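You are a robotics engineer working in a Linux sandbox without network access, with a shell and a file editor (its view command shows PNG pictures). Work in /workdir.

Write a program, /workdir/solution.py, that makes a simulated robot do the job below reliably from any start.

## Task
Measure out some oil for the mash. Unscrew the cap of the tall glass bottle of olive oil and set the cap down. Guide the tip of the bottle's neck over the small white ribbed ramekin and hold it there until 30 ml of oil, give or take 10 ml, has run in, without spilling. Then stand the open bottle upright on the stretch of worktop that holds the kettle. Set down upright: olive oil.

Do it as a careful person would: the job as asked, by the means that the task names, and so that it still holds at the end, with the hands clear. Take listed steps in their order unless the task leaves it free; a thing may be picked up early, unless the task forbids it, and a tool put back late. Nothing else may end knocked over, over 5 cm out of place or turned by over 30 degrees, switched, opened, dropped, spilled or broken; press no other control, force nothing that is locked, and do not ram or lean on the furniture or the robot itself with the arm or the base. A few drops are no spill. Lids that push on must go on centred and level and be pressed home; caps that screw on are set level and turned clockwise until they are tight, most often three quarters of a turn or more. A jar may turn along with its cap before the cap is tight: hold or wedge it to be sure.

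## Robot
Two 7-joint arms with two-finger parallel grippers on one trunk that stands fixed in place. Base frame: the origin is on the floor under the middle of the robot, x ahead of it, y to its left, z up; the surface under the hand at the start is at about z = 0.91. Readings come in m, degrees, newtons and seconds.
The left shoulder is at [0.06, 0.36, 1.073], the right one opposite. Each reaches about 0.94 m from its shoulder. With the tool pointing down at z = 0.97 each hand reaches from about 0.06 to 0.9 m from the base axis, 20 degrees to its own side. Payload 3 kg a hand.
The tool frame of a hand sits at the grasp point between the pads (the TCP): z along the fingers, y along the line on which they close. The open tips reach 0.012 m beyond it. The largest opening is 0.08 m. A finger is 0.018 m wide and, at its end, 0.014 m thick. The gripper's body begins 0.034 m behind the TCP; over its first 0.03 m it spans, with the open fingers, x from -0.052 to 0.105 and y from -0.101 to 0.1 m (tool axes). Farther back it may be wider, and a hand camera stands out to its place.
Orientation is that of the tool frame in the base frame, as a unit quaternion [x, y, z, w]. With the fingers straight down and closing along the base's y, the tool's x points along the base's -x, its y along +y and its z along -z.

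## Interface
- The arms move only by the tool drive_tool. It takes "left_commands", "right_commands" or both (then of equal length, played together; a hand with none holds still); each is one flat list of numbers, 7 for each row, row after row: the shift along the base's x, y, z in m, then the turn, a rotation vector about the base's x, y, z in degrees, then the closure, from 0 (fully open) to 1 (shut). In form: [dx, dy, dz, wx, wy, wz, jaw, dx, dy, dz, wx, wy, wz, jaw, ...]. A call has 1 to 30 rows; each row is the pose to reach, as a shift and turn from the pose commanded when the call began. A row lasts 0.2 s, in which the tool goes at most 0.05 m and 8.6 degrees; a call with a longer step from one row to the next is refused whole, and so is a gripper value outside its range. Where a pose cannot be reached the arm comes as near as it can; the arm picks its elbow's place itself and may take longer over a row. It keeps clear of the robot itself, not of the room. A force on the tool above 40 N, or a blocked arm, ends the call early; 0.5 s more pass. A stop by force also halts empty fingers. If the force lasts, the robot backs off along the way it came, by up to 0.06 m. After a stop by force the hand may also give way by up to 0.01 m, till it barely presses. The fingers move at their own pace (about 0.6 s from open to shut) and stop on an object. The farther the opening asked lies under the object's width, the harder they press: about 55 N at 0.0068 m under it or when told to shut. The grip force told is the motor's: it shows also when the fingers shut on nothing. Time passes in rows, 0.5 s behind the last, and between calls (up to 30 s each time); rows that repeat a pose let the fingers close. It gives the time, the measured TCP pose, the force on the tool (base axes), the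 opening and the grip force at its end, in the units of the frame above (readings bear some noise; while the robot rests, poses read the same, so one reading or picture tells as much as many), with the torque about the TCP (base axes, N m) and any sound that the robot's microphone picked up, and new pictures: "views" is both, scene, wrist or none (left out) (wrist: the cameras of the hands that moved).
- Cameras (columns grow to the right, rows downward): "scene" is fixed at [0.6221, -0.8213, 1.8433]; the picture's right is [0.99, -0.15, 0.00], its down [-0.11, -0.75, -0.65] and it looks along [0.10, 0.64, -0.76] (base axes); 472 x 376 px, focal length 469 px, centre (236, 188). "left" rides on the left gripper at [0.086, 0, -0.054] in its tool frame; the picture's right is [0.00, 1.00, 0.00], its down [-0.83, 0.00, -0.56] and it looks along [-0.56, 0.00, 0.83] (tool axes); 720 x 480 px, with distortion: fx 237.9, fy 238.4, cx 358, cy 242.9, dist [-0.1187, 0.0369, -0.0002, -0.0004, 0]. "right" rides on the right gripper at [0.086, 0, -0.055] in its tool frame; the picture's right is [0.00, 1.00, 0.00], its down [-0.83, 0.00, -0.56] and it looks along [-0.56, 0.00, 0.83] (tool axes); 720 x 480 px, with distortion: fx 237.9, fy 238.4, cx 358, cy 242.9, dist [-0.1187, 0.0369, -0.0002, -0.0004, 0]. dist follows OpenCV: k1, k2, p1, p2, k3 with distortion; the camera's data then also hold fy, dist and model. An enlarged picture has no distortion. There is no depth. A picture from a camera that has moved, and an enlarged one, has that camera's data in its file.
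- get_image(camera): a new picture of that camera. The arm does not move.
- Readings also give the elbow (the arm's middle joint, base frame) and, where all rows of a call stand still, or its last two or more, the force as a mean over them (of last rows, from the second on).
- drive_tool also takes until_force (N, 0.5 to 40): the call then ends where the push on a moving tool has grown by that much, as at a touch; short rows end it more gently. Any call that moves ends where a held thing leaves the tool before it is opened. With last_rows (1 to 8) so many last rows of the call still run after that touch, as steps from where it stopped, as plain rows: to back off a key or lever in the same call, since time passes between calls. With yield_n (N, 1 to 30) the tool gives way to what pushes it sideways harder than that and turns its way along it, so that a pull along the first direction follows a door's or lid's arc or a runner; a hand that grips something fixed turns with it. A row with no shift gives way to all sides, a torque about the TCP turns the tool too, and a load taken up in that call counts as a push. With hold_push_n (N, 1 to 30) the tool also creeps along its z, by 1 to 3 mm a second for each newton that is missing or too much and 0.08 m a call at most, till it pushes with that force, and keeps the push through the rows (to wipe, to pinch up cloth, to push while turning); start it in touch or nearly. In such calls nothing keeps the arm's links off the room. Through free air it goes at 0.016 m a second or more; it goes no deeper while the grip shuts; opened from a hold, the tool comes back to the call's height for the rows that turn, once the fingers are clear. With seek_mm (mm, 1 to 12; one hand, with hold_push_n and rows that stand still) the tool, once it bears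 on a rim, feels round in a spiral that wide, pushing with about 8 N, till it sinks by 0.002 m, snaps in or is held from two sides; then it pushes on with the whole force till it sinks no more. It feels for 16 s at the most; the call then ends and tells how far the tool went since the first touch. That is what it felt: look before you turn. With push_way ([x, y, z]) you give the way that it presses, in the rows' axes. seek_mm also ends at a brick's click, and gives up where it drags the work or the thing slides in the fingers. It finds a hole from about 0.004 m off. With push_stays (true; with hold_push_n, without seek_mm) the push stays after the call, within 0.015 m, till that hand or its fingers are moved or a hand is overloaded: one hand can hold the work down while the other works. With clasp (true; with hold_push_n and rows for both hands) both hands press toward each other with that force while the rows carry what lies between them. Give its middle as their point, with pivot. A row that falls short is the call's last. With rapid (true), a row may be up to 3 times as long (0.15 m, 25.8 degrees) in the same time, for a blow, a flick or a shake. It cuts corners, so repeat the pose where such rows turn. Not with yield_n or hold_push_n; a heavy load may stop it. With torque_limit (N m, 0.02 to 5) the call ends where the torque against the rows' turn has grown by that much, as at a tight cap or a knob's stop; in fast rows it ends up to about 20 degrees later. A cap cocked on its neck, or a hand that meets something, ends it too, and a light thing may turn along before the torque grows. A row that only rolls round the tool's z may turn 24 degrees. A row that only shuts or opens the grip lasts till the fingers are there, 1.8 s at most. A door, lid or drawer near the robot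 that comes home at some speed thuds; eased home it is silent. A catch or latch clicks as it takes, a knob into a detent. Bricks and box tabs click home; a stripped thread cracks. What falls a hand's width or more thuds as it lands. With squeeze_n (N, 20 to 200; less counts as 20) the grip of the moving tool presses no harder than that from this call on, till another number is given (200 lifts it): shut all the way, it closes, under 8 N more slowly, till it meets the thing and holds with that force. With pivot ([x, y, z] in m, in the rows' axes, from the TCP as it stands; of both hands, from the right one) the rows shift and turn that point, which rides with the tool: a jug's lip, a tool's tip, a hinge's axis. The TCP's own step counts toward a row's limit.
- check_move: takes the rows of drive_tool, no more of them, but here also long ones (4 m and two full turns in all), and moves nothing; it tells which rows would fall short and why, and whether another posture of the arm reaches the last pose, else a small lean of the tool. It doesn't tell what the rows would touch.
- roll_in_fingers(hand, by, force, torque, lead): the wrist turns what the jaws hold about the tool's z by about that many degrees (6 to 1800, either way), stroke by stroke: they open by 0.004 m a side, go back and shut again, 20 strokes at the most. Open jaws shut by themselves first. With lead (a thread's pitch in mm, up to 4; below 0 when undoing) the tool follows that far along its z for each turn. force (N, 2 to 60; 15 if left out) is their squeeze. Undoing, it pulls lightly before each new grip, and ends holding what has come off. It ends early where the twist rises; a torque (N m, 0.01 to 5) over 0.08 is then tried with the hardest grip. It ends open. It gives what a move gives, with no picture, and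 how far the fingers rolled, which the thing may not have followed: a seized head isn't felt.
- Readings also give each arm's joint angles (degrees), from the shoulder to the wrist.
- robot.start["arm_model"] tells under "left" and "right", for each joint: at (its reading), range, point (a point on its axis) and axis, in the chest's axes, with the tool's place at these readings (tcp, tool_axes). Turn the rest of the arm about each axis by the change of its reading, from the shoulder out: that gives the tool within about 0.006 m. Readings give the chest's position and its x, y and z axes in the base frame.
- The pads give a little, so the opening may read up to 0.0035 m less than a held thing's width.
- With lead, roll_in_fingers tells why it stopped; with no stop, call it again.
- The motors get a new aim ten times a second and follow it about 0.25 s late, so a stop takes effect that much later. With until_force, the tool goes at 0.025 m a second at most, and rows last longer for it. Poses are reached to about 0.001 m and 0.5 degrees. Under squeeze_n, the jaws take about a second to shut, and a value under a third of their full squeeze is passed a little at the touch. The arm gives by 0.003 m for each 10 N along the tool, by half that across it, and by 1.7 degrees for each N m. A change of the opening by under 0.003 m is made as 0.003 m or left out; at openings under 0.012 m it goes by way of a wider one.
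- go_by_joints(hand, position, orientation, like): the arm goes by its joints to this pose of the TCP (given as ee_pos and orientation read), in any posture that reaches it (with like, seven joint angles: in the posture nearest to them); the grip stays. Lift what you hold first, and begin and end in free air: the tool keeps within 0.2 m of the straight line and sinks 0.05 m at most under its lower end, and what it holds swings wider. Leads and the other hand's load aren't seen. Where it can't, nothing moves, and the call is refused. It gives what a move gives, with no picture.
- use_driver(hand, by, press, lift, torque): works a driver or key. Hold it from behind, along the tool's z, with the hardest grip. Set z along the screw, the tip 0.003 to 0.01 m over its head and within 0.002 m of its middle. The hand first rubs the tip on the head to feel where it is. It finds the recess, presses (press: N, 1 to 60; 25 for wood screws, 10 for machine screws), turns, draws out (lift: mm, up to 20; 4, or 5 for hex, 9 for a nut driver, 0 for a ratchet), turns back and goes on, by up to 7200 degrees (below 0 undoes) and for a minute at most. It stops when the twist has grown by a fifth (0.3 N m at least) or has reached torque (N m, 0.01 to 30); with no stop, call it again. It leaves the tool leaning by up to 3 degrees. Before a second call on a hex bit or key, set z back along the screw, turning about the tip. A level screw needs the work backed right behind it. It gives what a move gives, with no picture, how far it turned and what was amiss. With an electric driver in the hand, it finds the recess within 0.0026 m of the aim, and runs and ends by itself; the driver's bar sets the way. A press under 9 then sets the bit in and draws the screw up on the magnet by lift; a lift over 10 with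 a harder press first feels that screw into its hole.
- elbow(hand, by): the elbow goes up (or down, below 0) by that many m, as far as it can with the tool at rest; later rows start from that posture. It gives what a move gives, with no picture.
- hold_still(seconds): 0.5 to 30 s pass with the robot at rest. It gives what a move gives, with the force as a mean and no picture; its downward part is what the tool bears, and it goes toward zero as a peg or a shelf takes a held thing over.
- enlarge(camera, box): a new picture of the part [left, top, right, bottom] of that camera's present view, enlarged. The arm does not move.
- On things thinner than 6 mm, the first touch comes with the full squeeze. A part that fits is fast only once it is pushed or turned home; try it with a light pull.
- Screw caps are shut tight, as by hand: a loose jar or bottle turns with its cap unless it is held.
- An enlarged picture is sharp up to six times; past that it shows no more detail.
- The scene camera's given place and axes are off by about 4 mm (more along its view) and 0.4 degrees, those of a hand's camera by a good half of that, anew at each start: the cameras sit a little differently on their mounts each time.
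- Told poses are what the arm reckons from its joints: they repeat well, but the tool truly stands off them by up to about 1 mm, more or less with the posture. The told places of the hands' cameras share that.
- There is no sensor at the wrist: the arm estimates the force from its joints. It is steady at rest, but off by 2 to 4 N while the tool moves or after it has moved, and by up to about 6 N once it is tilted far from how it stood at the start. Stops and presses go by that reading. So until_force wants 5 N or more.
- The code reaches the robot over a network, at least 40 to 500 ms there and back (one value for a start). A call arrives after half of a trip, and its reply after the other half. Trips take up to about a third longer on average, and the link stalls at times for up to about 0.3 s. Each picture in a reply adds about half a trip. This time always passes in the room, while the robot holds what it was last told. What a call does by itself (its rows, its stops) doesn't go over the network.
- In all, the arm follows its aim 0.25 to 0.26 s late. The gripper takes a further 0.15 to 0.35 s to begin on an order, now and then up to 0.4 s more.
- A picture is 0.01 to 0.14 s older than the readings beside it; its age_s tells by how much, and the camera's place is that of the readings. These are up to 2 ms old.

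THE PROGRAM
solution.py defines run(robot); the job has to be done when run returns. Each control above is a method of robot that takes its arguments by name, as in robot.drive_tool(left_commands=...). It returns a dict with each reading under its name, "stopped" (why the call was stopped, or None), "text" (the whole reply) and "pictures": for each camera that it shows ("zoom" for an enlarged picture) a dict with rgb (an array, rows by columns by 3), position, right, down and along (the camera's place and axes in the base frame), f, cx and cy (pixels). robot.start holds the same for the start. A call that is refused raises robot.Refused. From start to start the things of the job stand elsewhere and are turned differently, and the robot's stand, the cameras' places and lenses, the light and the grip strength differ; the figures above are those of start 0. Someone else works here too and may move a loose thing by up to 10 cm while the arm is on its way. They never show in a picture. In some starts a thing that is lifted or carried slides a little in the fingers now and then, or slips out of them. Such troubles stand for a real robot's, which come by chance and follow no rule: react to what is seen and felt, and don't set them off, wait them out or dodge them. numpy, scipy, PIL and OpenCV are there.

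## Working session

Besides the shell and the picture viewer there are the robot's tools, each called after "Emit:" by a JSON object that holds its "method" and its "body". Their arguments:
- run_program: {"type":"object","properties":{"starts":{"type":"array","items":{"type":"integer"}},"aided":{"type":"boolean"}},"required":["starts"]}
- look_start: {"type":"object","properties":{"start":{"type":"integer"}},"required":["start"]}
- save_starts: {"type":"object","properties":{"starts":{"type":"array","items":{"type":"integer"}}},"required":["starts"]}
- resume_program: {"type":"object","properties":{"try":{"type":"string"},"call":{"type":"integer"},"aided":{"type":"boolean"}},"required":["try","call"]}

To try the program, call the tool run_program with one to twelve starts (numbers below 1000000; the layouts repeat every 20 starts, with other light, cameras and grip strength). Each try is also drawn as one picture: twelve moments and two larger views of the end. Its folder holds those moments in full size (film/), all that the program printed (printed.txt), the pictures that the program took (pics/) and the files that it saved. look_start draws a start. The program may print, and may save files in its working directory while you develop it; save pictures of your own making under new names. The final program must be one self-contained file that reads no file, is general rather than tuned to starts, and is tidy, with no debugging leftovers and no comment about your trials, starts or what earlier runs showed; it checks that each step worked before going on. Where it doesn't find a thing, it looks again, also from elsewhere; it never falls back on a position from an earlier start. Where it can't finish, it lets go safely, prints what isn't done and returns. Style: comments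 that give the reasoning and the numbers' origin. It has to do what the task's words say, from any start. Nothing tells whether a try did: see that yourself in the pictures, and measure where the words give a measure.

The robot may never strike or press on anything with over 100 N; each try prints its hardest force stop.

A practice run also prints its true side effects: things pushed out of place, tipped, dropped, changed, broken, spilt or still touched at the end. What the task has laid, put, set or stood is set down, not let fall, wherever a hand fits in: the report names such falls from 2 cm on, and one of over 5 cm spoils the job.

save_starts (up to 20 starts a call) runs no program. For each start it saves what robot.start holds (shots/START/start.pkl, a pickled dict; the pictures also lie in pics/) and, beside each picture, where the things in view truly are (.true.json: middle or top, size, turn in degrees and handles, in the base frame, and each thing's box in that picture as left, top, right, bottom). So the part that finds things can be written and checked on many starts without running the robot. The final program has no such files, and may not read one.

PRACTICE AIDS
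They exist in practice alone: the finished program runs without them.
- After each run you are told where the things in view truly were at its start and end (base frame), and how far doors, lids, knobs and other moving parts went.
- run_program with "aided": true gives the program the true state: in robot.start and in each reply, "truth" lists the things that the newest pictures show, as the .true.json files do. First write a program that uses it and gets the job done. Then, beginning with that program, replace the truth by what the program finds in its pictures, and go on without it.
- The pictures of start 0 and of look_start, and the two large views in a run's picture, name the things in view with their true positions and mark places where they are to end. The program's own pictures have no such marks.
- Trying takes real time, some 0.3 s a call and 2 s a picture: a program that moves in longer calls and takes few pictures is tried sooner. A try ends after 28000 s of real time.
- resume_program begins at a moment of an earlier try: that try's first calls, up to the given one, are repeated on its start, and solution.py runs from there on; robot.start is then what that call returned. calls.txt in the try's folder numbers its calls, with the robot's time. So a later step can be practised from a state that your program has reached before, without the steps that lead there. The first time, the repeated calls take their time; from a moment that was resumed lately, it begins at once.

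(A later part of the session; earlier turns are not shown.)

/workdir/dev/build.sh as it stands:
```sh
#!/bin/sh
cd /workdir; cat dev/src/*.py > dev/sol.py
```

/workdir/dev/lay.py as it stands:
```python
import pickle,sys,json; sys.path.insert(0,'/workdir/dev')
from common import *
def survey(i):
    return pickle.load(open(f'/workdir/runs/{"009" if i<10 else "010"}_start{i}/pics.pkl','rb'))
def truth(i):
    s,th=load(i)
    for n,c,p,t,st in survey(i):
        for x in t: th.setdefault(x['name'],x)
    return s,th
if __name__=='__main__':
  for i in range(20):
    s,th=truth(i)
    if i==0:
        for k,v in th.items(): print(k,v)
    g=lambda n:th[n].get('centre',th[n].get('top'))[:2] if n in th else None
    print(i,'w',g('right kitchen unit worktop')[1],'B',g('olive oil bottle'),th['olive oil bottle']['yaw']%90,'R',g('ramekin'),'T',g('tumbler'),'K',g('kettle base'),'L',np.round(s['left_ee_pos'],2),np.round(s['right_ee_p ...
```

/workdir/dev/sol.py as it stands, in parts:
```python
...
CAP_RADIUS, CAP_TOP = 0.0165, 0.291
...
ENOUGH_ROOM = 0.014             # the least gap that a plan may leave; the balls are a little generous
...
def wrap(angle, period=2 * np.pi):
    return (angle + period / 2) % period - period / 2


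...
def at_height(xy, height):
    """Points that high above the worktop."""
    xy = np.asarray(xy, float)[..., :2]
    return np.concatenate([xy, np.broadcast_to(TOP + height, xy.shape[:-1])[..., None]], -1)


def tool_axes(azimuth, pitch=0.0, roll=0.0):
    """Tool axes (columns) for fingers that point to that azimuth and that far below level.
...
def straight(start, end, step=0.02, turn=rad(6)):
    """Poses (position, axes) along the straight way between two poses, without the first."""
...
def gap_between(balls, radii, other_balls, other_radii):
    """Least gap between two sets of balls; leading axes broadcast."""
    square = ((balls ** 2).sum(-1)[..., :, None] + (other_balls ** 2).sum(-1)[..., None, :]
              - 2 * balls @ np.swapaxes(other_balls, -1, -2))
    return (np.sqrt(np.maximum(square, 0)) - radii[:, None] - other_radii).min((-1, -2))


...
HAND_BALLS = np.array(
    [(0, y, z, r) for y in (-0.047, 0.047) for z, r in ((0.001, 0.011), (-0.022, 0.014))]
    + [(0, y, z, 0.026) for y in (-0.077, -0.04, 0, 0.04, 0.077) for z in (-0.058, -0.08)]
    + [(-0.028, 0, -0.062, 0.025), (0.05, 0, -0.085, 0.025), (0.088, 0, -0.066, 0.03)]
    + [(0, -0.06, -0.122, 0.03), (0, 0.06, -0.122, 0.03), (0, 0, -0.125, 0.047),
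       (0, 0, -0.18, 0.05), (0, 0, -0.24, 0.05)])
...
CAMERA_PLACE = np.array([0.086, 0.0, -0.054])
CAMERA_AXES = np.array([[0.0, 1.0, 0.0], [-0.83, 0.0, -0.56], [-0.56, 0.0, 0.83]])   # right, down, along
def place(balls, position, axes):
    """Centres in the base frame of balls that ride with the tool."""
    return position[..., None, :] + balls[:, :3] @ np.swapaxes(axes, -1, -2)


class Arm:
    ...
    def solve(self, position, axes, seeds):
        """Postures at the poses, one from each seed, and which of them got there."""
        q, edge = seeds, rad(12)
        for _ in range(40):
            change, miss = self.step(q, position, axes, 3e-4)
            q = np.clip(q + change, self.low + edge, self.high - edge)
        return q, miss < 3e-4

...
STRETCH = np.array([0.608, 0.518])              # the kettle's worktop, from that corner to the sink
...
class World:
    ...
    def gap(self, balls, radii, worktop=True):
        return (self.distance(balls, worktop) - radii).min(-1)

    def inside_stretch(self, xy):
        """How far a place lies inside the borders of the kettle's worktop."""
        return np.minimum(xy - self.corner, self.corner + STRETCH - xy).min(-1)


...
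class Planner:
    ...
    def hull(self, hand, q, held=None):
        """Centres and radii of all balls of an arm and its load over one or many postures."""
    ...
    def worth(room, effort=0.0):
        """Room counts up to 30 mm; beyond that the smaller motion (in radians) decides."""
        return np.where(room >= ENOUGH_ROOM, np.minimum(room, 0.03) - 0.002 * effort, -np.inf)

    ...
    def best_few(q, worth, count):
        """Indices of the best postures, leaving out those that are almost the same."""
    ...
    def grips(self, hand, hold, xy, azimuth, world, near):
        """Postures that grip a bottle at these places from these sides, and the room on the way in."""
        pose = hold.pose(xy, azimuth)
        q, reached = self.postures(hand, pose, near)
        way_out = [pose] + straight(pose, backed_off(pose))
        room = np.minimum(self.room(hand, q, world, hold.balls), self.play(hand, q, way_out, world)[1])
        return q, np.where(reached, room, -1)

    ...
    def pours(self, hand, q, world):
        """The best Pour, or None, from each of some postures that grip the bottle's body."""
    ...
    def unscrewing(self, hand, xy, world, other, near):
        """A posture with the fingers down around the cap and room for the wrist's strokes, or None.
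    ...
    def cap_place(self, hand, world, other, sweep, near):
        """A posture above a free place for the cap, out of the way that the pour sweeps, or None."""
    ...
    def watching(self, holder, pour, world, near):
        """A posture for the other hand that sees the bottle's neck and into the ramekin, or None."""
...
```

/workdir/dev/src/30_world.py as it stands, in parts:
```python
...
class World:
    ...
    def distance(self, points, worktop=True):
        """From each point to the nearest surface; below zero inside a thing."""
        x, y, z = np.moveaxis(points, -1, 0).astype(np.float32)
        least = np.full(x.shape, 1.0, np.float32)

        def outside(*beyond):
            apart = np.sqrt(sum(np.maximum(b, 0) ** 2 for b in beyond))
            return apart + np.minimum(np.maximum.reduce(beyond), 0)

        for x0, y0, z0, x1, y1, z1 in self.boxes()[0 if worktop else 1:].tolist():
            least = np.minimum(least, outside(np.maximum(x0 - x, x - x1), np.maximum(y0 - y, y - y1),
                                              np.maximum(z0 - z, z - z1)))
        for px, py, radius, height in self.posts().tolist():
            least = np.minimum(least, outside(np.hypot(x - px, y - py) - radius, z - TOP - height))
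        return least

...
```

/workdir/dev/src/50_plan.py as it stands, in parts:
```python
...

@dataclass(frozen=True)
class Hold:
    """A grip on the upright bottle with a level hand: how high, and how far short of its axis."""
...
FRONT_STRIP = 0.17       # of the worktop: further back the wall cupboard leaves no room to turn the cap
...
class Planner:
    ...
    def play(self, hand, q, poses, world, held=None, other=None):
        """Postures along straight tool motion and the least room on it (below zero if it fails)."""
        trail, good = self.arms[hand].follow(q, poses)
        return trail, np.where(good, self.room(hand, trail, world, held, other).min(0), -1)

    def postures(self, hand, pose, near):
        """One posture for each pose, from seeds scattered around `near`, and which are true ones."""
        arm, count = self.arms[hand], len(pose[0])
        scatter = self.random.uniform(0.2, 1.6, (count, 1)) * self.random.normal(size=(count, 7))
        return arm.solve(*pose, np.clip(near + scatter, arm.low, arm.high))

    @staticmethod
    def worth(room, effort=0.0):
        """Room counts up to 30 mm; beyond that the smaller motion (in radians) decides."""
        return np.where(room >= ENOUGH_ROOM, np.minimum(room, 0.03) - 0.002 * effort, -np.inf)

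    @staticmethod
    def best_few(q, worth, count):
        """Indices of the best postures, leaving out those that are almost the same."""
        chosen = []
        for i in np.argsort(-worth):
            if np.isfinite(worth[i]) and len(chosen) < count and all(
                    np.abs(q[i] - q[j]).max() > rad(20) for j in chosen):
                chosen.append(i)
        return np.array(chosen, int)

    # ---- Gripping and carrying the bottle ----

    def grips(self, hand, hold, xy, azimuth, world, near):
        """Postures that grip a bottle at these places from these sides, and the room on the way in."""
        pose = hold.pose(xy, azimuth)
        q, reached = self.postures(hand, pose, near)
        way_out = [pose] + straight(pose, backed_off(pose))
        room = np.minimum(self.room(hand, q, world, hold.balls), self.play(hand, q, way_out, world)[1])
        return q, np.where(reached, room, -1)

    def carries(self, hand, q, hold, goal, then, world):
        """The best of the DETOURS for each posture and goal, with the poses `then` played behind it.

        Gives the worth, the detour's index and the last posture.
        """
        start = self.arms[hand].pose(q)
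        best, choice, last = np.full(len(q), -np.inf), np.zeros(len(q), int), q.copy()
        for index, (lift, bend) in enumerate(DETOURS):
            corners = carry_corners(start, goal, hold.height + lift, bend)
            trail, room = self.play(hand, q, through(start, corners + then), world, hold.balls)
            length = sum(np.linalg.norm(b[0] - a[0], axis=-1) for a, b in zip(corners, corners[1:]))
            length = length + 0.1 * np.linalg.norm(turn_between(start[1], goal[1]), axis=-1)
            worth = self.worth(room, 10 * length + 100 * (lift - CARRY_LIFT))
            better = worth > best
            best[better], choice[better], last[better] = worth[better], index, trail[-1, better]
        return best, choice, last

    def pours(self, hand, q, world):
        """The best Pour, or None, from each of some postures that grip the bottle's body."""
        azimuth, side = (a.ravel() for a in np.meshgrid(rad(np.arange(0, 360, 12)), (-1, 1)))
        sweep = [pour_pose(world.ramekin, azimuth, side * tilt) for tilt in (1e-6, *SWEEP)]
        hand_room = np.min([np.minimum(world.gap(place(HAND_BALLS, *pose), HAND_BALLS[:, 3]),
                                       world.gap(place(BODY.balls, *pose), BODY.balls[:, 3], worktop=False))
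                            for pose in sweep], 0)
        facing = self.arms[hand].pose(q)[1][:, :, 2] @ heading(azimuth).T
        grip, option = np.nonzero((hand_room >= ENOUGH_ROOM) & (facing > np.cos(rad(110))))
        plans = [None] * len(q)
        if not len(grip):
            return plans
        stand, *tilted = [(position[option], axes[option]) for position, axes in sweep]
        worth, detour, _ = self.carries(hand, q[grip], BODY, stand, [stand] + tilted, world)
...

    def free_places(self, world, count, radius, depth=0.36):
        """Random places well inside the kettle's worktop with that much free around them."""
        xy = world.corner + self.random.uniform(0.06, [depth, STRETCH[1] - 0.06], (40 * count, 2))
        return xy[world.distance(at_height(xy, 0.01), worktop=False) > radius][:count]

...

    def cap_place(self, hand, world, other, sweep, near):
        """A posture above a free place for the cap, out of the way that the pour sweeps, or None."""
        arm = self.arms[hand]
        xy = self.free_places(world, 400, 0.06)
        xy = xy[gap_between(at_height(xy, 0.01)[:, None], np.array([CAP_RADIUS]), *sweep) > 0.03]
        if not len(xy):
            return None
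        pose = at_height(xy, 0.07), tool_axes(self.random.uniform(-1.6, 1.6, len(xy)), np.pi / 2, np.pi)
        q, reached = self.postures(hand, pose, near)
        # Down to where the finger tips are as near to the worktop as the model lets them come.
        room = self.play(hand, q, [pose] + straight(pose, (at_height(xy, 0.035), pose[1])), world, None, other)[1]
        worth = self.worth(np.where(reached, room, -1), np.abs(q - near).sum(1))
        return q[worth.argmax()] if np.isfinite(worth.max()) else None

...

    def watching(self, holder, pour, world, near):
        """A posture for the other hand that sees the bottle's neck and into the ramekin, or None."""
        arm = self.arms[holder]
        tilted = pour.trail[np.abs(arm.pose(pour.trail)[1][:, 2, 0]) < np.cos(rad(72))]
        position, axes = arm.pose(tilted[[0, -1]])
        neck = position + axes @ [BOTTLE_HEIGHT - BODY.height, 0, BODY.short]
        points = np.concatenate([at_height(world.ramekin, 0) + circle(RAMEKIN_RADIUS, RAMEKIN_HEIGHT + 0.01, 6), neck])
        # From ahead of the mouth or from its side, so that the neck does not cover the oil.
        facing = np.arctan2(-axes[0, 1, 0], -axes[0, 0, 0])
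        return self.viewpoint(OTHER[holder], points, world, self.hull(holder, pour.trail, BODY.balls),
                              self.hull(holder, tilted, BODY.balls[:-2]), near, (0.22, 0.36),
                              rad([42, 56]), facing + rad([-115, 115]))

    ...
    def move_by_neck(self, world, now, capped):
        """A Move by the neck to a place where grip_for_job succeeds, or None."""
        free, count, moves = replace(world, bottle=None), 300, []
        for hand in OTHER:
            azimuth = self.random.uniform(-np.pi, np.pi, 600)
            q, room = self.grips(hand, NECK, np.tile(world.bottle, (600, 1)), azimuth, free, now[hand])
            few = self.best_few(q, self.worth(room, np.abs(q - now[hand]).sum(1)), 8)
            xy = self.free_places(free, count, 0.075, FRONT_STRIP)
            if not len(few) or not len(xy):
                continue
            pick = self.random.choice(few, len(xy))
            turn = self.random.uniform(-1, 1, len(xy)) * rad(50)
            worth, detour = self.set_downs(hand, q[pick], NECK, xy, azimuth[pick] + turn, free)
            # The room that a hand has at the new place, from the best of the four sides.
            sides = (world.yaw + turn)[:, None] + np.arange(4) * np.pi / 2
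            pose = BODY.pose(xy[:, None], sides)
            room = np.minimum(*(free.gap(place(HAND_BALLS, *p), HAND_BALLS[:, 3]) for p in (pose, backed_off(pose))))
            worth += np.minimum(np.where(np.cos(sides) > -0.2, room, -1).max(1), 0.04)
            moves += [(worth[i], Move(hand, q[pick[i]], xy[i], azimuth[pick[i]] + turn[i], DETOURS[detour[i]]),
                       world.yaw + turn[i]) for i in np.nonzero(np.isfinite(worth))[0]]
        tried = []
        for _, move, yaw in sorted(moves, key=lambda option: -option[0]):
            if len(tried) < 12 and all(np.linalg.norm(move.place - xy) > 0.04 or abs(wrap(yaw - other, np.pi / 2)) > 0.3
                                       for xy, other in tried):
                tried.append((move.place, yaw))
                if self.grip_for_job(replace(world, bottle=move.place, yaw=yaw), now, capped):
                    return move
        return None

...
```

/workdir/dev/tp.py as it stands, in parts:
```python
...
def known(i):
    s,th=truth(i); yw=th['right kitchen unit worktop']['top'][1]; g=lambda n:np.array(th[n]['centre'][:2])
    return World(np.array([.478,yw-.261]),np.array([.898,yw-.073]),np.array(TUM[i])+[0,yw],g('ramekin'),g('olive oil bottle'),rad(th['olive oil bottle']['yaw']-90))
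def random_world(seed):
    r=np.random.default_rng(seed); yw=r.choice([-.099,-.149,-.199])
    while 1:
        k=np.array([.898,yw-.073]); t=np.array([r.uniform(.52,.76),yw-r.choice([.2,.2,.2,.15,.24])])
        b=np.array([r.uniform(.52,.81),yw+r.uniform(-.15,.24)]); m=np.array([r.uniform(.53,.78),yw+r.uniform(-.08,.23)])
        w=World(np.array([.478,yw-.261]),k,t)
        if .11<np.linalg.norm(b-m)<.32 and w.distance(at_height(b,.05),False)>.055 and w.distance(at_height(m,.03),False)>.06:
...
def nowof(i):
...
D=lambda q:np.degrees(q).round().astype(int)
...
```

```bash
cd /workdir; sed -i 's/self.boxes()\[0 if worktop else 1:\]/self.boxes()[0 if worktop else 2:]/' dev/src/30_world.py; sh dev/build.sh; OMP_NUM_THREADS=1 timeout 550 python3 dev/tp.py 0 20 > /tmp/a.txt 2>&1 & cd /workdir; sleep 1; OMP_NUM_THREADS=1 timeout 550 python3 dev/tp.py 20 50 > /tmp/b.txt 2>&1; wait; cat /tmp/a.txt /tmp/b.txt
```

```text
0 [ 0.734 -0.205] [0.737 0.039] 0.2 6.2 6.7 right az -70 [   7   37   34   83 -101  113  -64] route 2 neck -> [ 0.645 -0.222] az -47 (0.035, 0)
1 [ 0.605 -0.04 ] [ 0.696 -0.24 ] 2.6 2.6 2.7 left az 17 [  49   24    4  114 -106   78  -41] route 2 
2 [ 0.738 -0.226] [ 0.581 -0.098] 0.2 3.5 3.8 right az -43 [  22   15    4  109 -103   73  -55] route 3 neck -> [ 0.646 -0.234] az -7 (0.035, 0)
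3 [0.579 0.043] [ 0.754 -0.005] 1.3 1.3 1.5 left az 38 [ 36  24  18 116 -94  96 -41] route 2 
4 [ 0.721 -0.234] [ 0.602 -0.127] 0.2 3.4 3.6 right az 42 [-98 -57  85 127 152  84  74] route 2 neck -> [0.57  0.011] az 73 (0.035, -0.07)
5 [ 0.642 -0.133] [0.765 0.094] 0.8 12.2 12.2 NONE
6 [ 0.668 -0.253] [0.566 0.074] 0.2 5.8 6.6 right az -65 [  4  17  30 109 -93 101 -56] route 3 neck -> [ 0.632 -0.227] az -84 (0.035, 0)
7 [ 0.664 -0.147] [ 0.532 -0.103] 1.5 1.5 1.7 left az -120 [23 62  1 53 86 95 65] route 2 
8 [ 0.503 -0.121] [0.69  0.055] 1.6 1.6 2.4 right az -85 [ 67  34 -20 100 -50 116 -42] route 3 
9 [0.632 0.14 ] [ 0.527 -0.144] 1.8 1.8 2.2 right az -12 [  56   36   -2   95 -105   71  -46] route 3 
10 [ 0.617 -0.077] [0.673 0.059] 1.5 1.5 1.8 left az -18 [  92   30  -52  117 -143   42   -3] route 2 
11 [ 0.59  -0.092] [ 0.736 -0.029] 2.1 2.1 2.3 left az 22 [  49   32   10  103 -100   87  -46] route 2 
12 [ 0.657 -0.22 ] [ 0.628 -0.032] 0.2 3.1 3.1 left az -99 [27 41 10 70 94 64 67] route 1 neck -> [ 0.62  -0.156] az -105 (0.035, 0)
13 [ 0.768 -0.089] [ 0.658 -0.119] 0.2 4.2 4.2 right az 41 [  8  17  11 102 139  35  32] route 1 neck -> [ 0.619 -0.002] az 66 (0.035, -0.07)
14 [ 0.66  -0.126] [ 0.674 -0.263] 1.1 1.1 1.3 left az 15 [  48   39    5   91 -106   75  -49] route 3 
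15 [ 0.632 -0.059] [0.758 0.042] 0.7 6.3 6.5 left az -84 [ 47  16 -25 109 112  70  54] route 2 neck -> [ 0.595 -0.066] az -78 (0.035, 0)
16 [ 0.75  -0.087] [ 0.61  -0.106] 0.2 3.7 3.9 left az 5 [  35   31    6   84 -115   52  -57] route 2 neck -> [ 0.645 -0.279] az 2 (0.035, 0)
17 [ 0.807 -0.098] [ 0.713 -0.216] 0.2 3.0 3.3 right az -57 [  18   54   34   57 -114  104  -76] route 3 neck -> [ 0.648 -0.078] az -64 (0.035, 0)
18 [ 0.722 -0.193] [0.652 0.066] 0.2 8.8 9.0 right az -46 [   1   19   33  107 -105   86  -57] route 3 neck -> [ 0.603 -0.127] az -44 (0.035, 0)
19 [ 0.646 -0.335] [ 0.645 -0.088] 0.2 2.9 3.0 right az -63 [-14   6  38 122 -95  90 -53] route 2 neck -> [ 0.633 -0.272] az -70 (0.035, 0)
20 [ 0.555 -0.145] [ 0.632 -0.257] 1.7 1.7 2.0 left az 35 [ 60  44   6  82 -87 100 -53] route 3 
21 [0.798 0.015] [0.579 0.029] 0.2 8.1 8.3 left az -54 [ 11  28  13  88 120  39  47] route 2 neck -> [ 0.646 -0.11 ] az -76 (0.035, 0)
22 [ 0.546 -0.094] [0.645 0.027] 2.1 2.1 2.6 right az -53 [ 49  23   4 116 -79 101 -40] route 3 
23 [ 0.652 -0.131] [ 0.627 -0.012] 1.4 1.4 1.6 left az -114 [11 52 20 72 77 82 59] route 3 
24 [0.735 0.021] [ 0.708 -0.102] 0.2 3.5 3.5 right az 77 [-5 29 31 92 97 53 55] route 1 neck -> [0.643 0.038] az 68 (0.035, 0)
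25 [ 0.555 -0.211] [0.722 0.055] 1.5 1.5 5.5 left az 37 [ 72  60 -11  56 -75  98 -64] route 4 
26 [ 0.54  -0.071] [ 0.733 -0.109] 1.4 1.4 1.8 left az 48 [ 64  40  -3  89 -76 105 -50] route 3 
27 [ 0.555 -0.123] [0.763 0.066] 2.2 7.2 7.5 right az 76 [-18 -10  24 138 106  77  50] route 2 neck -> [ 0.546 -0.12 ] az 58 (0.035, 0)
28 [0.541 0.076] [ 0.616 -0.174] 2.4 2.4 2.7 left az 7 [  40    3    5  144 -123   71  -28] route 3 
29 [ 0.671 -0.246] [ 0.562 -0.273] 0.2 4.2 4.3 left az -90 [ 38  42  -3  68 106  57  66] route 1 neck -> [ 0.644 -0.151] az -62 (0.035, 0)
30 [ 0.547 -0.018] [0.726 0.09 ] 1.7 1.7 5.3 right az -62 [ 55  37   3  93 -71 113 -46] route 4 
31 [0.764 0.051] [ 0.659 -0.032] 0.2 3.9 4.0 left az 54 [ 44  46  -7  63 -84  92 -71] route 2 neck -> [0.54  0.027] az 53 (0.035, -0.07)
32 [ 0.629 -0.223] [0.702 0.022] 1.4 4.2 4.2 left az -91 [ 39  32  -3  83 108  59  60] route 1 neck -> [ 0.628 -0.215] az -98 (0.035, 0)
33 [ 0.579 -0.148] [ 0.591 -0.264] 1.1 1.1 1.5 left az 40 [ 68  51  -8  71 -78  98 -58] route 3 
34 [0.671 0.127] [0.758 0.031] 1.3 1.3 1.9 right az 3 [  42   33    5  100 -127   58  -38] route 3 
35 [0.755 0.104] [ 0.733 -0.129] 0.2 3.1 3.1 right az 70 [-3 42 46 79 94 31 52] route 1 neck -> [0.639 0.084] az 66 (0.035, 0)
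36 [ 0.591 -0.244] [ 0.612 -0.102] 1.4 1.4 1.7 left az -33 [  93   48  -52   92 -148   29    8] route 2 
37 [ 0.573 -0.207] [0.742 0.038] 0.9 0.9 1.2 left az -1 [  53   34    7   99 -116   69  -44] route 2 
38 [ 0.647 -0.06 ] [ 0.564 -0.156] 1.2 1.2 1.4 left az -95 [ 16  33   5 100  99  77  46] route 2 
39 [ 0.559 -0.23 ] [ 0.675 -0.034] 0.5 3.2 3.2 left az -129 [33 47  1 60 88 95 72] route 1 neck -> [ 0.538 -0.201] az -129 (0.035, 0)
40 [ 0.695 -0.014] [ 0.558 -0.195] 0.2 7.0 7.2 left az 41 [  26   35   28   84 -104   98  -65] route 3 neck -> [0.643 0.02 ] az 38 (0.035, 0)
41 [0.557 0.024] [ 0.742 -0.121] 1.3 1.3 1.5 left az 4 [  44    8    4  137 -123   70  -29] route 3 
42 [0.769 0.023] [0.554 0.123] 0.2 4.1 4.5 right az -28 [   8   46   49   79 -126   89  -71] route 3 neck -> [0.642 0.01 ] az -33 (0.035, 0)
43 [0.526 0.028] [ 0.677 -0.159] 1.3 1.3 1.5 left az 0 [  31    4   19  142 -125   70  -28] route 3 
44 [ 0.789 -0.07 ] [ 0.535 -0.032] 0.2 4.0 4.0 right az 41 [ 11  22  10  96 138  33  33] route 1 neck -> [ 0.644 -0.125] az 62 (0.035, 0)
45 [ 0.534 -0.328] [ 0.56  -0.061] 1.3 1.3 5.5 left az 15 [  66   67   10   45 -100   89  -69] route 3 
46 [ 0.655 -0.22 ] [0.63  0.064] 1.6 1.6 2.1 left az -22 [  95   81  -84   75 -127    3   27] route 3 
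47 [ 0.669 -0.179] [0.718 0.067] 0.7 8.2 9.7 right az -79 [ 59  35 -31  85 -65 103 -65] route 3 neck -> [ 0.629 -0.074] az -80 (0.035, 0)
48 [ 0.629 -0.179] [0.617 0.028] 1.4 4.6 4.7 left az -114 [ 47  45 -30  69 110  97  71] route 2 neck -> [ 0.636 -0.172] az -123 (0.035, 0)
49 [ 0.634 -0.006] [ 0.694 -0.175] 1.4 1.4 1.5 left az 9 [  32   21   13  120 -121   71  -36] route 2 
```

```bash
cd /workdir/dev; cat > t2.py <<'E'
from tp import *
for n in (5,15,27,32,39,47,48):
    w=known(n) if n<20 else random_world(n); P=Planner(truth(n%20)[0]); now=nowof(n%20); free=replace(w,bottle=None)
    azimuth = w.yaw + np.repeat(np.arange(4), 80) * np.pi / 2
    for hand in OTHER:
        q, room = P.grips(hand, BODY, np.tile(w.bottle, (len(azimuth), 1)), azimuth, free, now[hand])
        few=P.best_few(q,P.worth(room),5); print(n,hand,len(few),room.max())
        if not len(few): continue
        h=OTHER[hand]
        for i,p in zip(few,P.pours(hand,q[few],free)):
            hold=P.hull(hand,q[i])
            print('   ',D(wrap(azimuth[i])),D(q[i]),p and (D(wrap(p.azimuth)),p.side,round(p.worth,3)),'uns',P.unscrewing(h,w.bottle,free,hold,now[h]) is not None, p and ('cap',P.cap_place(h,w,hold,P.hull(hand,p.trail,BODY.balls),now[h]) is not None,'watch',[P.watching(hand,p,free,now[h]) is not None for _ in range(3)]))
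E
OMP_NUM_THREADS=1 python3 t2.py
```

```text
5 left 5 0.05000003528594971
    17 [  27   44   35   93 -120   90  -53] (np.int64(84), np.int64(1), np.float64(0.012)) uns True ('cap', False, 'watch', [True, False, False])
    17 [ 94  54 -56  92 -69  48 -51] (np.int64(-12), np.int64(-1), np.float64(0.017)) uns True ('cap', False, 'watch', [True, False, True])
    17 [ 65  39 -14  91 -96  70 -48] (np.int64(-12), np.int64(-1), np.float64(0.017)) uns True ('cap', False, 'watch', [True, True, False])
    17 [-79 -66 110  94 -52  38 -57] (np.int64(96), np.int64(1), np.float64(0.014)) uns True ('cap', False, 'watch', [False, False, False])
    17 [  47   39    9   92 -107   79  -49] (np.int64(-12), np.int64(-1), np.float64(0.017)) uns True ('cap', False, 'watch', [False, False, False])
5 right 5 0.05000003528594971
    -73 [ 22  43  27  89 -87 121 -47] (np.int64(-48), np.int64(-1), np.float64(0.017)) uns False ('cap', False, 'watch', [True, True, True])
    -73 [ 57  41 -19  90 -65 102 -51] (np.int64(-48), np.int64(-1), np.float64(0.017)) uns False ('cap', False, 'watch', [True, True, True])
    -73 [ 73  48 -42  91 -52  92 -56] (np.int64(-48), np.int64(-1), np.float64(0.017)) uns False ('cap', False, 'watch', [True, True, True])
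    -73 [ 41  40   2  89 -75 110 -48] (np.int64(-48), np.int64(-1), np.float64(0.017)) uns False ('cap', False, 'watch', [True, True, True])
    -73 [-89 -69 109  94 -25  78 -70] (np.int64(-48), np.int64(-1), np.float64(0.017)) uns False ('cap', False, 'watch', [True, True, True])
15 left 5 0.05000003528594971
    -4 [  34   22   11  117 -132   62  -32] (np.int64(-12), np.int64(-1), np.float64(0.018)) uns True ('cap', True, 'watch', [False, False, True])
    -4 [  70   24  -27  116 -126   53  -25] (np.int64(-12), np.int64(-1), np.float64(0.018)) uns True ('cap', False, 'watch', [True, False, True])
    -4 [   6   27   42  119 -139   70  -40] (np.int64(72), np.int64(1), np.float64(0.012)) uns True ('cap', True, 'watch', [True, True, True])
    -94 [ 31  31 -12 104 106  83  45] None uns True None
    -94 [-12  37  41 104  86  61  43] (np.int64(-60), np.int64(-1), np.float64(0.018)) uns True ('cap', True, 'watch', [False, False, False])
15 right 5 0.05000003528594971
    -4 [  38   13    0  130 -131   63  -27] (np.int64(-48), np.int64(-1), np.float64(0.019)) uns False ('cap', False, 'watch', [True, True, True])
    -4 [ -27   29   67  132 -143   79  -42] (np.int64(-48), np.int64(-1), np.float64(0.019)) uns False ('cap', False, 'watch', [True, True, True])
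    -4 [  16   14   22  130 -133   66  -30] (np.int64(-48), np.int64(-1), np.float64(0.019)) uns False ('cap', False, 'watch', [True, True, True])
    -4 [  69   15  -32  129 -129   58  -23] (np.int64(-48), np.int64(-1), np.float64(0.019)) uns False ('cap', False, 'watch', [True, True, True])
    -4 [  -5   17   44  131 -136   71  -33] (np.int64(-48), np.int64(-1), np.float64(0.019)) uns False ('cap', False, 'watch', [True, True, True])
27 left 5 0.0499000186920166
    4 [  44   24   15  115 -116   76  -40] (np.int64(-12), np.int64(-1), np.float64(0.016)) uns True ('cap', True, 'watch', [False, False, True])
    4 [  76   25  -20  114 -107   65  -36] (np.int64(-12), np.int64(-1), np.float64(0.016)) uns True ('cap', True, 'watch', [True, True, False])
    4 [  16   32   47  116 -126   87  -46] (np.int64(72), np.int64(1), np.float64(0.013)) uns True ('cap', False, 'watch', [True, True, True])
    -86 [ 44  22 -13 117 121  71  37] None uns True None
    -86 [-20  39  60 115 102  43  27] (np.int64(-60), np.int64(-1), np.float64(0.017)) uns True ('cap', False, 'watch', [False, False, False])
27 right 5 0.0499000186920166
    4 [ 126   58  -90  142 -144   29   30] (np.int64(24), np.int64(1), np.float64(0.005)) uns True ('cap', True, 'watch', [False, False, False])
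    -86 [ 64  41 -22  90 -51 115 -48] (np.int64(-60), np.int64(-1), np.float64(0.017)) uns True ('cap', False, 'watch', [True, True, True])
    -86 [ 44  39   3  89 -61 124 -42] (np.int64(-60), np.int64(-1), np.float64(0.017)) uns True ('cap', False, 'watch', [True, True, True])
    -86 [-92 -55 125  93 -33 101 -60] (np.int64(-60), np.int64(-1), np.float64(0.017)) uns True ('cap', False, 'watch', [True, True, True])
    -86 [ 82  49 -46  92 -39 105 -56] (np.int64(-60), np.int64(-1), np.float64(0.017)) uns True ('cap', False, 'watch', [True, True, True])
32 left 5 0.05000003528594971
    -12 [  45   38    9   92 -129   57  -41] (np.int64(-12), np.int64(-1), np.float64(0.018)) uns True ('cap', False, 'watch', [True, True, True])
    -12 [  63   38  -13   90 -122   49  -36] (np.int64(-12), np.int64(-1), np.float64(0.018)) uns True ('cap', False, 'watch', [True, True, True])
    -12 [  17   47   46   94 -145   69  -53] (np.int64(0), np.int64(-1), np.float64(0.012)) uns True ('cap', False, 'watch', [False, False, False])
    -12 [-83 -62 113  87 -95  20 -24] (np.int64(-12), np.int64(-1), np.float64(0.018)) uns True ('cap', False, 'watch', [True, True, True])
    -102 [27 47 10 77 96 68 54] None uns True None
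32 right 5 0.05000003528594971
    -12 [  22    3    1  143 -140   63  -21] (np.int64(-12), np.int64(-1), np.float64(0.018)) uns False ('cap', True, 'watch', [True, True, True])
    -12 [ -12    4   36  143 -140   64  -23] (np.int64(-12), np.int64(-1), np.float64(0.018)) uns False ('cap', True, 'watch', [True, True, True])
    -12 [  50    4  -27  143 -139   62  -20] (np.int64(-12), np.int64(-1), np.float64(0.018)) uns False ('cap', True, 'watch', [True, True, True])
    -12 [ 122  -18  -99  145 -145   73  -33] (np.int64(-24), np.int64(-1), np.float64(0.014)) uns False ('cap', False, 'watch', [True, True, True])
    -12 [ -73  -43   94  137 -134   36    8] (np.int64(-12), np.int64(-1), np.float64(0.018)) uns False ('cap', True, 'watch', [True, True, True])
39 left 4 0.018089025914669037
    -126 [36 53 -5 68 92 94 59] None uns True None
    -126 [23 54 17 68 77 85 60] None uns True None
    -126 [ 51  56 -30  68 110 104  61] None uns True None
    -36 [  97   42  -52  102 -152   34    9] None uns True None
39 right 5 0.0491468632234103
    54 [ 60  -5 -63 150 117  70  26] None uns False None
    -36 [-60 -28  93 144 -94  56 -27] (np.int64(-36), np.int64(-1), np.float64(0.019)) uns False ('cap', False, 'watch', [True, True, True])
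    -36 [ 134  -15  -97  146 -113   94  -35] None uns False None
    -36 [ -21    4   58  146 -107   83  -32] (np.int64(-36), np.int64(-1), np.float64(0.019)) uns False ('cap', False, 'watch', [True, True, True])
    -36 [  32    2    4  145 -105   81  -31] (np.int64(-36), np.int64(-1), np.float64(0.019)) uns False ('cap', False, 'watch', [True, True, True])
47 left 5 0.0479937207698822
    -71 [ 26  37  13  92 128  46  32] None uns True None
    -71 [ 52  38 -20  94 138  57  41] None uns True None
    -71 [ -6  54  58  88 112  25  17] (np.int64(-60), np.int64(-1), np.float64(0.016)) uns True ('cap', False, 'watch', [False, False, False])
    -71 [  8  42  35  90 121  38  25] None uns True None
    -71 [-109  -45  135   96  147   64   50] None uns True None
47 right 5 0.04799366116523743
    -71 [  7  44  40  94 -97 121 -47] (np.int64(-24), np.int64(-1), np.float64(0.017)) uns False ('cap', False, 'watch', [True, True, True])
    -71 [ 43  37  -8  95 -75 101 -48] (np.int64(-24), np.int64(-1), np.float64(0.017)) uns False ('cap', False, 'watch', [True, True, True])
    -71 [ 27  37  14  94 -84 109 -47] (np.int64(-24), np.int64(-1), np.float64(0.017)) uns False ('cap', False, 'watch', [True, True, True])
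    -71 [ 68  44 -40  96 -59  87 -53] (np.int64(-24), np.int64(-1), np.float64(0.017)) uns False ('cap', False, 'watch', [True, True, True])
    -71 [-111  -44  139   96  -58   86  -53] (np.int64(-24), np.int64(-1), np.float64(0.017)) uns False ('cap', False, 'watch', [True, True, True])
48 left 5 0.03850513318181038
    -15 [  44   32    7  101 -135   54  -34] (np.int64(-24), np.int64(-1), np.float64(0.018)) uns True ('cap', False, 'watch', [True, False, True])
    -15 [  62   32  -15  100 -130   48  -29] (np.int64(-24), np.int64(-1), np.float64(0.018)) uns True ('cap', False, 'watch', [True, False, True])
    -15 [  87   42  -47   97 -122   35  -18] (np.int64(-24), np.int64(-1), np.float64(0.018)) uns True ('cap', False, 'watch', [True, True, True])
    -15 [  16   38   40  103 -144   64  -45] (np.int64(24), np.int64(-1), np.float64(0.016)) uns True ('cap', False, 'watch', [False, False, False])
    -15 [ -85  -50  121   96 -117   28  -13] (np.int64(-24), np.int64(-1), np.float64(0.018)) uns True ('cap', False, 'watch', [True, True, True])
48 right 5 0.03850513318181038
    -15 [  40    7  -11  139 -130   65  -25] (np.int64(-24), np.int64(-1), np.float64(0.018)) uns False ('cap', True, 'watch', [True, True, True])
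    -15 [ -11    8   41  139 -132   69  -29] (np.int64(-24), np.int64(-1), np.float64(0.018)) uns False ('cap', True, 'watch', [True, True, True])
    -15 [ 109   65  -88  130 -122   18   13] (np.int64(-24), np.int64(-1), np.float64(0.018)) uns False ('cap', True, 'watch', [True, True, True])
    -15 [  12    7   18  139 -131   67  -27] (np.int64(-24), np.int64(-1), np.float64(0.018)) uns False ('cap', True, 'watch', [True, True, True])
    -15 [  71    9  -42  138 -129   62  -23] (np.int64(-24), np.int64(-1), np.float64(0.018)) uns False ('cap', True, 'watch', [True, True, True])
```

```bash
cd /workdir; python3 - <<'E'
s=open('dev/src/50_plan.py').read()
a=s.index("    def cap_place(self"); b=s.index("    def watching(self")
s=s[:a]+'''    @staticmethod
    def roomy_for_hand(pose, world, other):
        """Which poses leave the hand itself room: a cheap test before the arm's postures are sought."""
        balls, radii = place(HAND_BALLS, *pose), HAND_BALLS[:, 3]
        return np.minimum(world.gap(balls, radii), gap_between(balls, radii, *other) - 0.012) > ENOUGH_ROOM

    def cap_place(self, hand, world, other, sweep, near):
        """A posture above a free place for the cap, out of the way that the pour sweeps, or None."""
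        xy = self.free_places(world, 1500, 0.04)
        axes = tool_axes(self.random.uniform(-np.pi, np.pi, len(xy)), np.pi / 2, np.pi)
        # As near to the worktop as the model lets the finger tips come.
        low = at_height(xy, 0.025)
        aside = gap_between(at_height(xy, 0.01)[:, None], np.array([CAP_RADIUS]), *sweep)
        keep = np.nonzero((aside > 0.02) & self.roomy_for_hand((low, axes), world, other))[0][:300]
        if not len(keep):
            return None
        pose = at_height(xy[keep], 0.07), axes[keep]
        q, reached = self.postures(hand, pose, near)
        room = self.play(hand, q, [pose] + straight(pose, (low[keep], pose[1])), world, None, other)[1]
        worth = self.worth(np.where(reached, room, -1), np.abs(q - near).sum(1) / 2)
        worth += 0.2 * np.minimum(aside[keep], 0.06) + 0.2 * np.minimum(world.inside_stretch(xy[keep]), 0.07)
        return q[worth.argmax()] if np.isfinite(worth.max()) else None

    def viewpoint(self, hand, points, world, other, screen, near, distances, elevations, sides=(-np.pi, np.pi)):
        """A posture from which the hand's camera sees the points, or None.

        The camera looks at their middle from within the ranges of distance, elevation and azimuth,
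        with nothing of the kitchen or of the hull `screen` in between.
        """
        count, middle, draw = 4000, points.mean(0), self.random.uniform
        sight = tool_axes(draw(*sides, count), draw(*elevations, count), draw(-np.pi, np.pi, count))
        camera = middle - sight[..., 2] * draw(*distances, (count, 1))
        # The points go in the upper middle of the picture: fingers and palm fill its lower third.
        off_centre = Rotation.from_rotvec(draw([-0.5, -0.5, 0], [0.05, 0.5, 0], (count, 3))).as_matrix()
        axes = sight @ off_centre @ CAMERA_AXES
        position = camera - axes @ CAMERA_PLACE
        keep = in_frame(points, position, axes) & (axes[:, 2, 2] < -0.15)
        keep[keep] = self.roomy_for_hand((position[keep], axes[keep]), world, other)
        keep[keep] = in_sight(points, camera[keep], world, screen)
        keep = np.nonzero(keep)[0][:500]
        if not len(keep):
            return None
        q, reached = self.postures(hand, (position[keep], axes[keep]), near)
        room = self.room(hand, q, world, None, other) - 0.006      # the other arm will move close by
        worth = self.worth(np.where(reached, room, -1), np.abs(q - near).sum(1))
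        return q[worth.argmax()] if np.isfinite(worth.max()) else None

'''+s[b:]
s=s.replace('''@dataclass
class Pour:''','''def in_frame(points, position, axes):
    """Whether the camera of a hand at each pose has all the points in the free part of its picture."""
    local = ((points - position[..., None, :]) @ axes - CAMERA_PLACE) @ CAMERA_AXES.T
    right, down = np.moveaxis(local[..., :2] / np.maximum(local[..., 2:], 1e-6), -1, 0)
    return ((np.abs(right) < 0.9) & (down > -0.85) & (down < 0.22)).all(-1)


def in_sight(points, cameras, world, screen):
    """Whether neither the kitchen nor the hull `screen` lies between each camera and the points."""
    lines = points + np.linspace(0.2, 0.85, 8)[:, None, None] * (cameras[:, None, None] - points)
    lines = lines.reshape(len(cameras), 8 * len(points), 3)
    thin = np.zeros(lines.shape[1])
    return (world.gap(lines, thin) > 0) & (gap_between(lines, thin, *screen) > 0)


@dataclass
class Pour:''')
s=s.replace("self.random.uniform(0.06, [depth, STRETCH[1] - 0.06], (40 * count, 2))","self.random.uniform(0.045, [depth, STRETCH[1] - 0.045], (20 * count, 2))")
open('dev/src/50_plan.py','w').write(s)
E
sh dev/build.sh; cd dev; OMP_NUM_THREADS=1 python3 t2.py | sed 's/np\.[a-z]*64//g' | head -24 | cut -c1-130
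```

```text
5 left 5 0.05000003528594971
    17 [  27   44   35   93 -120   90  -53] ((84), (1), (0.012)) uns True ('cap', False, 'watch', [True, True, True])
    17 [ 94  54 -56  92 -69  48 -51] ((-12), (-1), (0.017)) uns True ('cap', False, 'watch', [True, True, True])
    17 [ 65  39 -14  91 -96  70 -48] ((-12), (-1), (0.017)) uns True ('cap', False, 'watch', [True, True, True])
    17 [-79 -66 110  94 -52  38 -57] ((96), (1), (0.014)) uns True ('cap', False, 'watch', [True, False, True])
    17 [  47   39    9   92 -107   79  -49] ((-12), (-1), (0.017)) uns True ('cap', True, 'watch', [False, False, True])
5 right 5 0.05000003528594971
    -73 [ 29  41  18  89 -82 117 -47] ((-48), (-1), (0.017)) uns False ('cap', False, 'watch', [True, True, True])
    -73 [ 86  60 -62  93 -36  82 -64] ((-48), (-1), (0.017)) uns False ('cap', False, 'watch', [True, True, True])
    -73 [ 69  45 -35  91 -56  95 -54] ((-48), (-1), (0.017)) uns False ('cap', False, 'watch', [True, True, True])
    -73 [ 49  40  -9  90 -70 106 -49] ((-48), (-1), (0.017)) uns False ('cap', False, 'watch', [True, True, True])
    -73 [ 14  46  38  89 -93 126 -47] ((-48), (-1), (0.017)) uns False ('cap', False, 'watch', [True, True, True])
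15 left 5 0.05000003528594971
    -4 [  34   22   11  117 -132   62  -32] ((-12), (-1), (0.018)) uns True ('cap', True, 'watch', [False, True, False])
    -4 [  70   24  -27  116 -126   53  -25] ((-12), (-1), (0.018)) uns True ('cap', True, 'watch', [False, False, True])
    -4 [   6   27   42  119 -139   70  -40] ((72), (1), (0.012)) uns True ('cap', True, 'watch', [True, True, True])
    -94 [ 31  31 -12 104 106  83  45] None uns True None
    -94 [-12  37  41 104  86  61  43] ((-60), (-1), (0.018)) uns True ('cap', True, 'watch', [True, True, True])
15 right 5 0.05000003528594971
    -4 [ -30   34   71  133 -146   82  -45] ((-48), (-1), (0.019)) uns False ('cap', False, 'watch', [True, True, True])
    -4 [  66   15  -29  129 -129   58  -23] ((-48), (-1), (0.019)) uns False ('cap', False, 'watch', [True, True, True])
    -4 [  18   13   20  130 -133   66  -30] ((-48), (-1), (0.019)) uns False ('cap', False, 'watch', [True, True, True])
    -4 [  -7   18   47  131 -137   71  -34] ((-48), (-1), (0.019)) uns False ('cap', False, 'watch', [True, True, True])
    -4 [  40   13   -2  130 -131   63  -27] ((-48), (-1), (0.019)) uns False ('cap', False, 'watch', [True, True, True])
```

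```bash
cd /workdir/dev; cat > t3.py <<'E'
from tp import *
n=5
w=known(n); P=Planner(truth(n%20)[0]); now=nowof(n%20); free=replace(w,bottle=None); self=P
g=P.arms['left'].solve(*BODY.pose(w.bottle,rad(17)),rad([47,39,9,92,-107,79,-49.]))[0]
pour=P.pours('left',g[None],free)[0]; other=P.hull('left',g); sweep=P.hull('left',pour.trail,BODY.balls); world=w; hand='right'; near=now[hand]
print(w)
xy = self.free_places(world, 1500, 0.04)
axes = tool_axes(self.random.uniform(-np.pi, np.pi, len(xy)), np.pi / 2, np.pi)
low = at_height(xy, 0.025)
aside = gap_between(at_height(xy, 0.01)[:, None], np.array([CAP_RADIUS]), *sweep)
rh=self.roomy_for_hand((low, axes), world, other)
print(len(xy),(aside>.02).sum(),rh.sum(),((aside>.02)&rh).sum())
keep=np.nonzero(rh)[0]
pose = at_height(xy[keep], 0.07), axes[keep]
q, reached = self.postures(hand, pose, near)
room = self.play(hand, q, [pose] + straight(pose, (low[keep], pose[1])), world, None, other)[1]
for i,k in list(enumerate(keep))[:40]: print(xy[k],'%.3f'%aside[k],reached[i],'%.3f'%room[i],D(q[i]))
E
OMP_NUM_THREADS=1 python3 t3.py | head -32
```

```text
World(corner=array([ 0.478, -0.36 ]), kettle=array([ 0.898, -0.172]), tumbler=array([ 0.66 , -0.299]), ramekin=array([0.765, 0.094]), bottle=array([ 0.642, -0.133]), yaw=np.float64(-2.8448866807507573), cap=None)
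1500 1021 292 247
[ 0.734 -0.038] -0.020 False -0.083 [ 51  49 -41  69  31  73 107]
[0.646 0.066] 0.050 True -0.043 [  17   39   26   78  -17   66 -108]
[0.549 0.041] 0.059 True -0.066 [  6  24  37 105 -17  56   8]
[0.586 0.088] 0.074 True -0.063 [ -88  -68   97   85   67   86 -127]
[0.528 0.055] 0.079 False -1.000 [ 152  -28 -120  111  -29   57  107]
[0.57  0.101] 0.088 True -0.071 [ 24  31  22  91 -13  61 -11]
[0.651 0.074] 0.055 False -0.101 [ 77  62 -70  72  56  82 107]
[0.631 0.111] 0.085 False -1.000 [-100  -85   81   68   88  101  107]
[0.68  0.003] 0.016 True -0.035 [ -15   87  102   76  -90  102 -154]
[0.585 0.031] 0.038 False -1.000 [ 95  70 -88  95  70  87 107]
[0.581 0.097] 0.082 False -1.000 [-88 -85  80  84  86 100 107]
[0.544 0.042] 0.063 False -1.000 [103  59 -84 102  61  78 107]
[0.616 0.014] 0.026 False -1.000 [ 90  64 -83  92  64  83 107]
[0.562 0.085] 0.080 False -0.075 [ 25  27  19  96 -10  59 107]
[0.583 0.054] 0.052 True -0.098 [ 57  27 -22  97  12  58 106]
[0.647 0.11 ] 0.082 True -0.052 [ 18  48  34  67 -26  72  29]
[ 0.782 -0.065] 0.003 True -0.073 [-130  -70  110   49   62   89   49]
[0.587 0.086] 0.073 False -1.000 [ 92  78 -93  85  78  94 107]
[0.625 0.109] 0.085 False -1.000 [-147  -45 -152   32 -148  -21  -75]
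[0.575 0.06 ] 0.059 False -1.000 [ -16   87  102   92  -87  102 -197]
[0.682 0.034] 0.032 True -0.028 [  2  49  46  73 -35  72  25]
[0.658 0.046] 0.037 True -0.039 [  18   38   22   79  -15   65 -124]
[0.581 0.101] 0.084 False -1.000 [152 -73 -91  90 -73  89 -76]
[0.601 0.085] 0.069 True -0.091 [ 52  33 -15  87   9  62 -89]
[ 0.74  -0.064] -0.023 False -1.000 [ 65  73 -84  69  72  90 107]
[0.609 0.086] 0.070 False -1.000 [ 88  79 -93  80  80  95 107]
[0.705 0.025] 0.032 True -0.033 [ 18  44  19  68 -14  70   4]
[0.666 0.05 ] 0.040 True -0.079 [ 77  70 -81  72  69  88 -26]
[0.534 0.107] 0.107 False -0.027 [-80 -85  80  92  84  99 107]
[0.551 0.076] 0.078 True -0.075 [-16  61  81  95 -61  80   6]
```

```bash
cd /workdir; python3 - <<'E'
s=open('dev/src/50_plan.py').read()
s=s.replace('''    def free_places(self, world, count, radius, depth=0.36):
        """Random places well inside the kettle's worktop with that much free around them."""
        xy = world.corner + self.random.uniform(0.045, [depth, STRETCH[1] - 0.045], (20 * count, 2))
''','''    def free_places(self, world, count, radius, depth=0.36):
        """Random places on the kettle's worktop with that much free around them, also to its edges."""
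        xy = world.corner + self.random.uniform(radius, [depth, STRETCH[1] - radius], (20 * count, 2))
''')
s=s.replace("xy = self.free_places(world, 1500, 0.04)","xy = self.free_places(world, 4000, 0.035)")
s=s.replace("xy = self.free_places(free, count, 0.075, FRONT_STRIP)","xy = self.free_places(free, count, 0.065, FRONT_STRIP)")
s=s.replace('''        keep = np.nonzero((aside > 0.02) & self.roomy_for_hand((low, axes), world, other))[0][:300]
''','''        keep = np.nonzero((aside > 0.02) & self.roomy_for_hand((low, axes), world, other))[0]
        # Half of the trials go to the places nearest to this arm's side, which the other does not screen.
        own_side = np.argsort(xy[keep, 1] * (1 if hand == "right" else -1))
        keep = np.union1d(keep[:200], keep[own_side[:200]])
''')
open('dev/src/50_plan.py','w').write(s)
E
sh dev/build.sh; OMP_NUM_THREADS=1 timeout 570 python3 dev/tp.py 0 20 > /tmp/a.txt 2>&1 & cd /workdir; sleep 1; OMP_NUM_THREADS=1 timeout 570 python3 dev/tp.py 20 80 > /tmp/b.txt 2>&1; wait; cut -c1-150 /tmp/a.txt; grep -c neck /tmp/b.txt; wc -l /tmp/b.txt; grep -i none /tmp/b.txt
```

```text
0 [ 0.734 -0.205] [0.737 0.039] 0.2 4.3 4.5 right az -74 [ 44  37 -18  78 -74  99 -66] route 3 neck -> [ 0.648 -0.151] az -83 (0.035, 0)
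1 [ 0.605 -0.04 ] [ 0.696 -0.24 ] 2.1 2.1 2.2 left az 17 [  49   24    4  114 -106   78  -41] route 2 
2 [ 0.738 -0.226] [ 0.581 -0.098] 0.2 3.3 3.6 right az -75 [ 58  41 -41  80 -62  89 -68] route 3 neck -> [ 0.647 -0.249] az -50 (0.035, 0)
3 [0.579 0.043] [ 0.754 -0.005] 1.9 1.9 2.0 left az 38 [ 36  24  18 116 -94  96 -41] route 2 
4 [ 0.721 -0.234] [ 0.602 -0.127] 0.2 3.5 3.8 right az 44 [ 80  59 -95 126 152  88  75] route 2 neck -> [0.584 0.019] az 73 (0.035, -0.07)
5 [ 0.642 -0.133] [0.765 0.094] 1.2 5.1 5.3 left az -115 [ 3 45 35 71 68 79 71] route 3 neck -> [ 0.632 -0.127] az -113 (0.035, 0)
6 [ 0.668 -0.253] [0.566 0.074] 0.2 4.4 4.5 left az -92 [16 49 36 65 79 45 67] route 2 neck -> [ 0.637 -0.231] az -90 (0.035, 0)
7 [ 0.664 -0.147] [ 0.532 -0.103] 1.7 1.7 2.0 left az -120 [23 62  1 53 86 95 65] route 3 
8 [ 0.503 -0.121] [0.69  0.055] 2.1 2.1 5.5 right az -85 [ 67  34 -20 100 -50 116 -42] route 3 
9 [0.632 0.14 ] [ 0.527 -0.144] 5.0 5.0 5.6 right az -11 [ 91  47 -49  95 -82  50 -45] route 3 
10 [ 0.617 -0.077] [0.673 0.059] 1.8 1.8 2.3 left az -18 [  92   30  -52  117 -143   42   -3] route 3 
11 [ 0.59  -0.092] [ 0.736 -0.029] 2.0 2.0 3.1 right az -66 [ 45  35   5  97 -74 111 -45] route 3 
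12 [ 0.657 -0.22 ] [ 0.628 -0.032] 0.2 5.0 5.2 left az -1 [  43   35   13   80 -114   58  -62] route 2 neck -> [ 0.639 -0.151] az -2 (0.035, 0)
13 [ 0.768 -0.089] [ 0.658 -0.119] 0.2 4.7 4.9 right az -16 [  -3   23   37  102 -124   61  -55] route 3 neck -> [ 0.62  -0.007] az -33 (0.035, -0.07)
14 [ 0.66  -0.126] [ 0.674 -0.263] 1.8 1.8 2.0 left az 15 [  48   39    5   91 -106   75  -49] route 3 
15 [ 0.632 -0.059] [0.758 0.042] 1.2 8.9 9.0 left az -55 [ 26   8   8 114 142  38  30] route 2 neck -> [ 0.64  -0.054] az -71 (0.035, 0)
16 [ 0.75  -0.087] [ 0.61  -0.106] 0.2 5.4 5.8 right az -49 [ 33  33   6  83 -94  89 -64] route 3 neck -> [ 0.635 -0.223] az -45 (0.035, 0.07)
17 [ 0.807 -0.098] [ 0.713 -0.216] 0.2 4.6 4.7 left az -57 [ 34  40  -7  69 124  36  56] route 2 neck -> [ 0.632 -0.073] az -58 (0.035, 0)
18 [ 0.722 -0.193] [0.652 0.066] 0.3 5.1 5.1 left az -60 [ 17  41  32  70 121  19  35] route 1 neck -> [ 0.642 -0.111] az -64 (0.035, 0)
19 [ 0.646 -0.335] [ 0.645 -0.088] 0.2 4.2 4.3 left az -89 [39 55 12 48 93 43 72] route 2 neck -> [ 0.643 -0.253] az -83 (0.035, 0)
24
60 /tmp/b.txt
```

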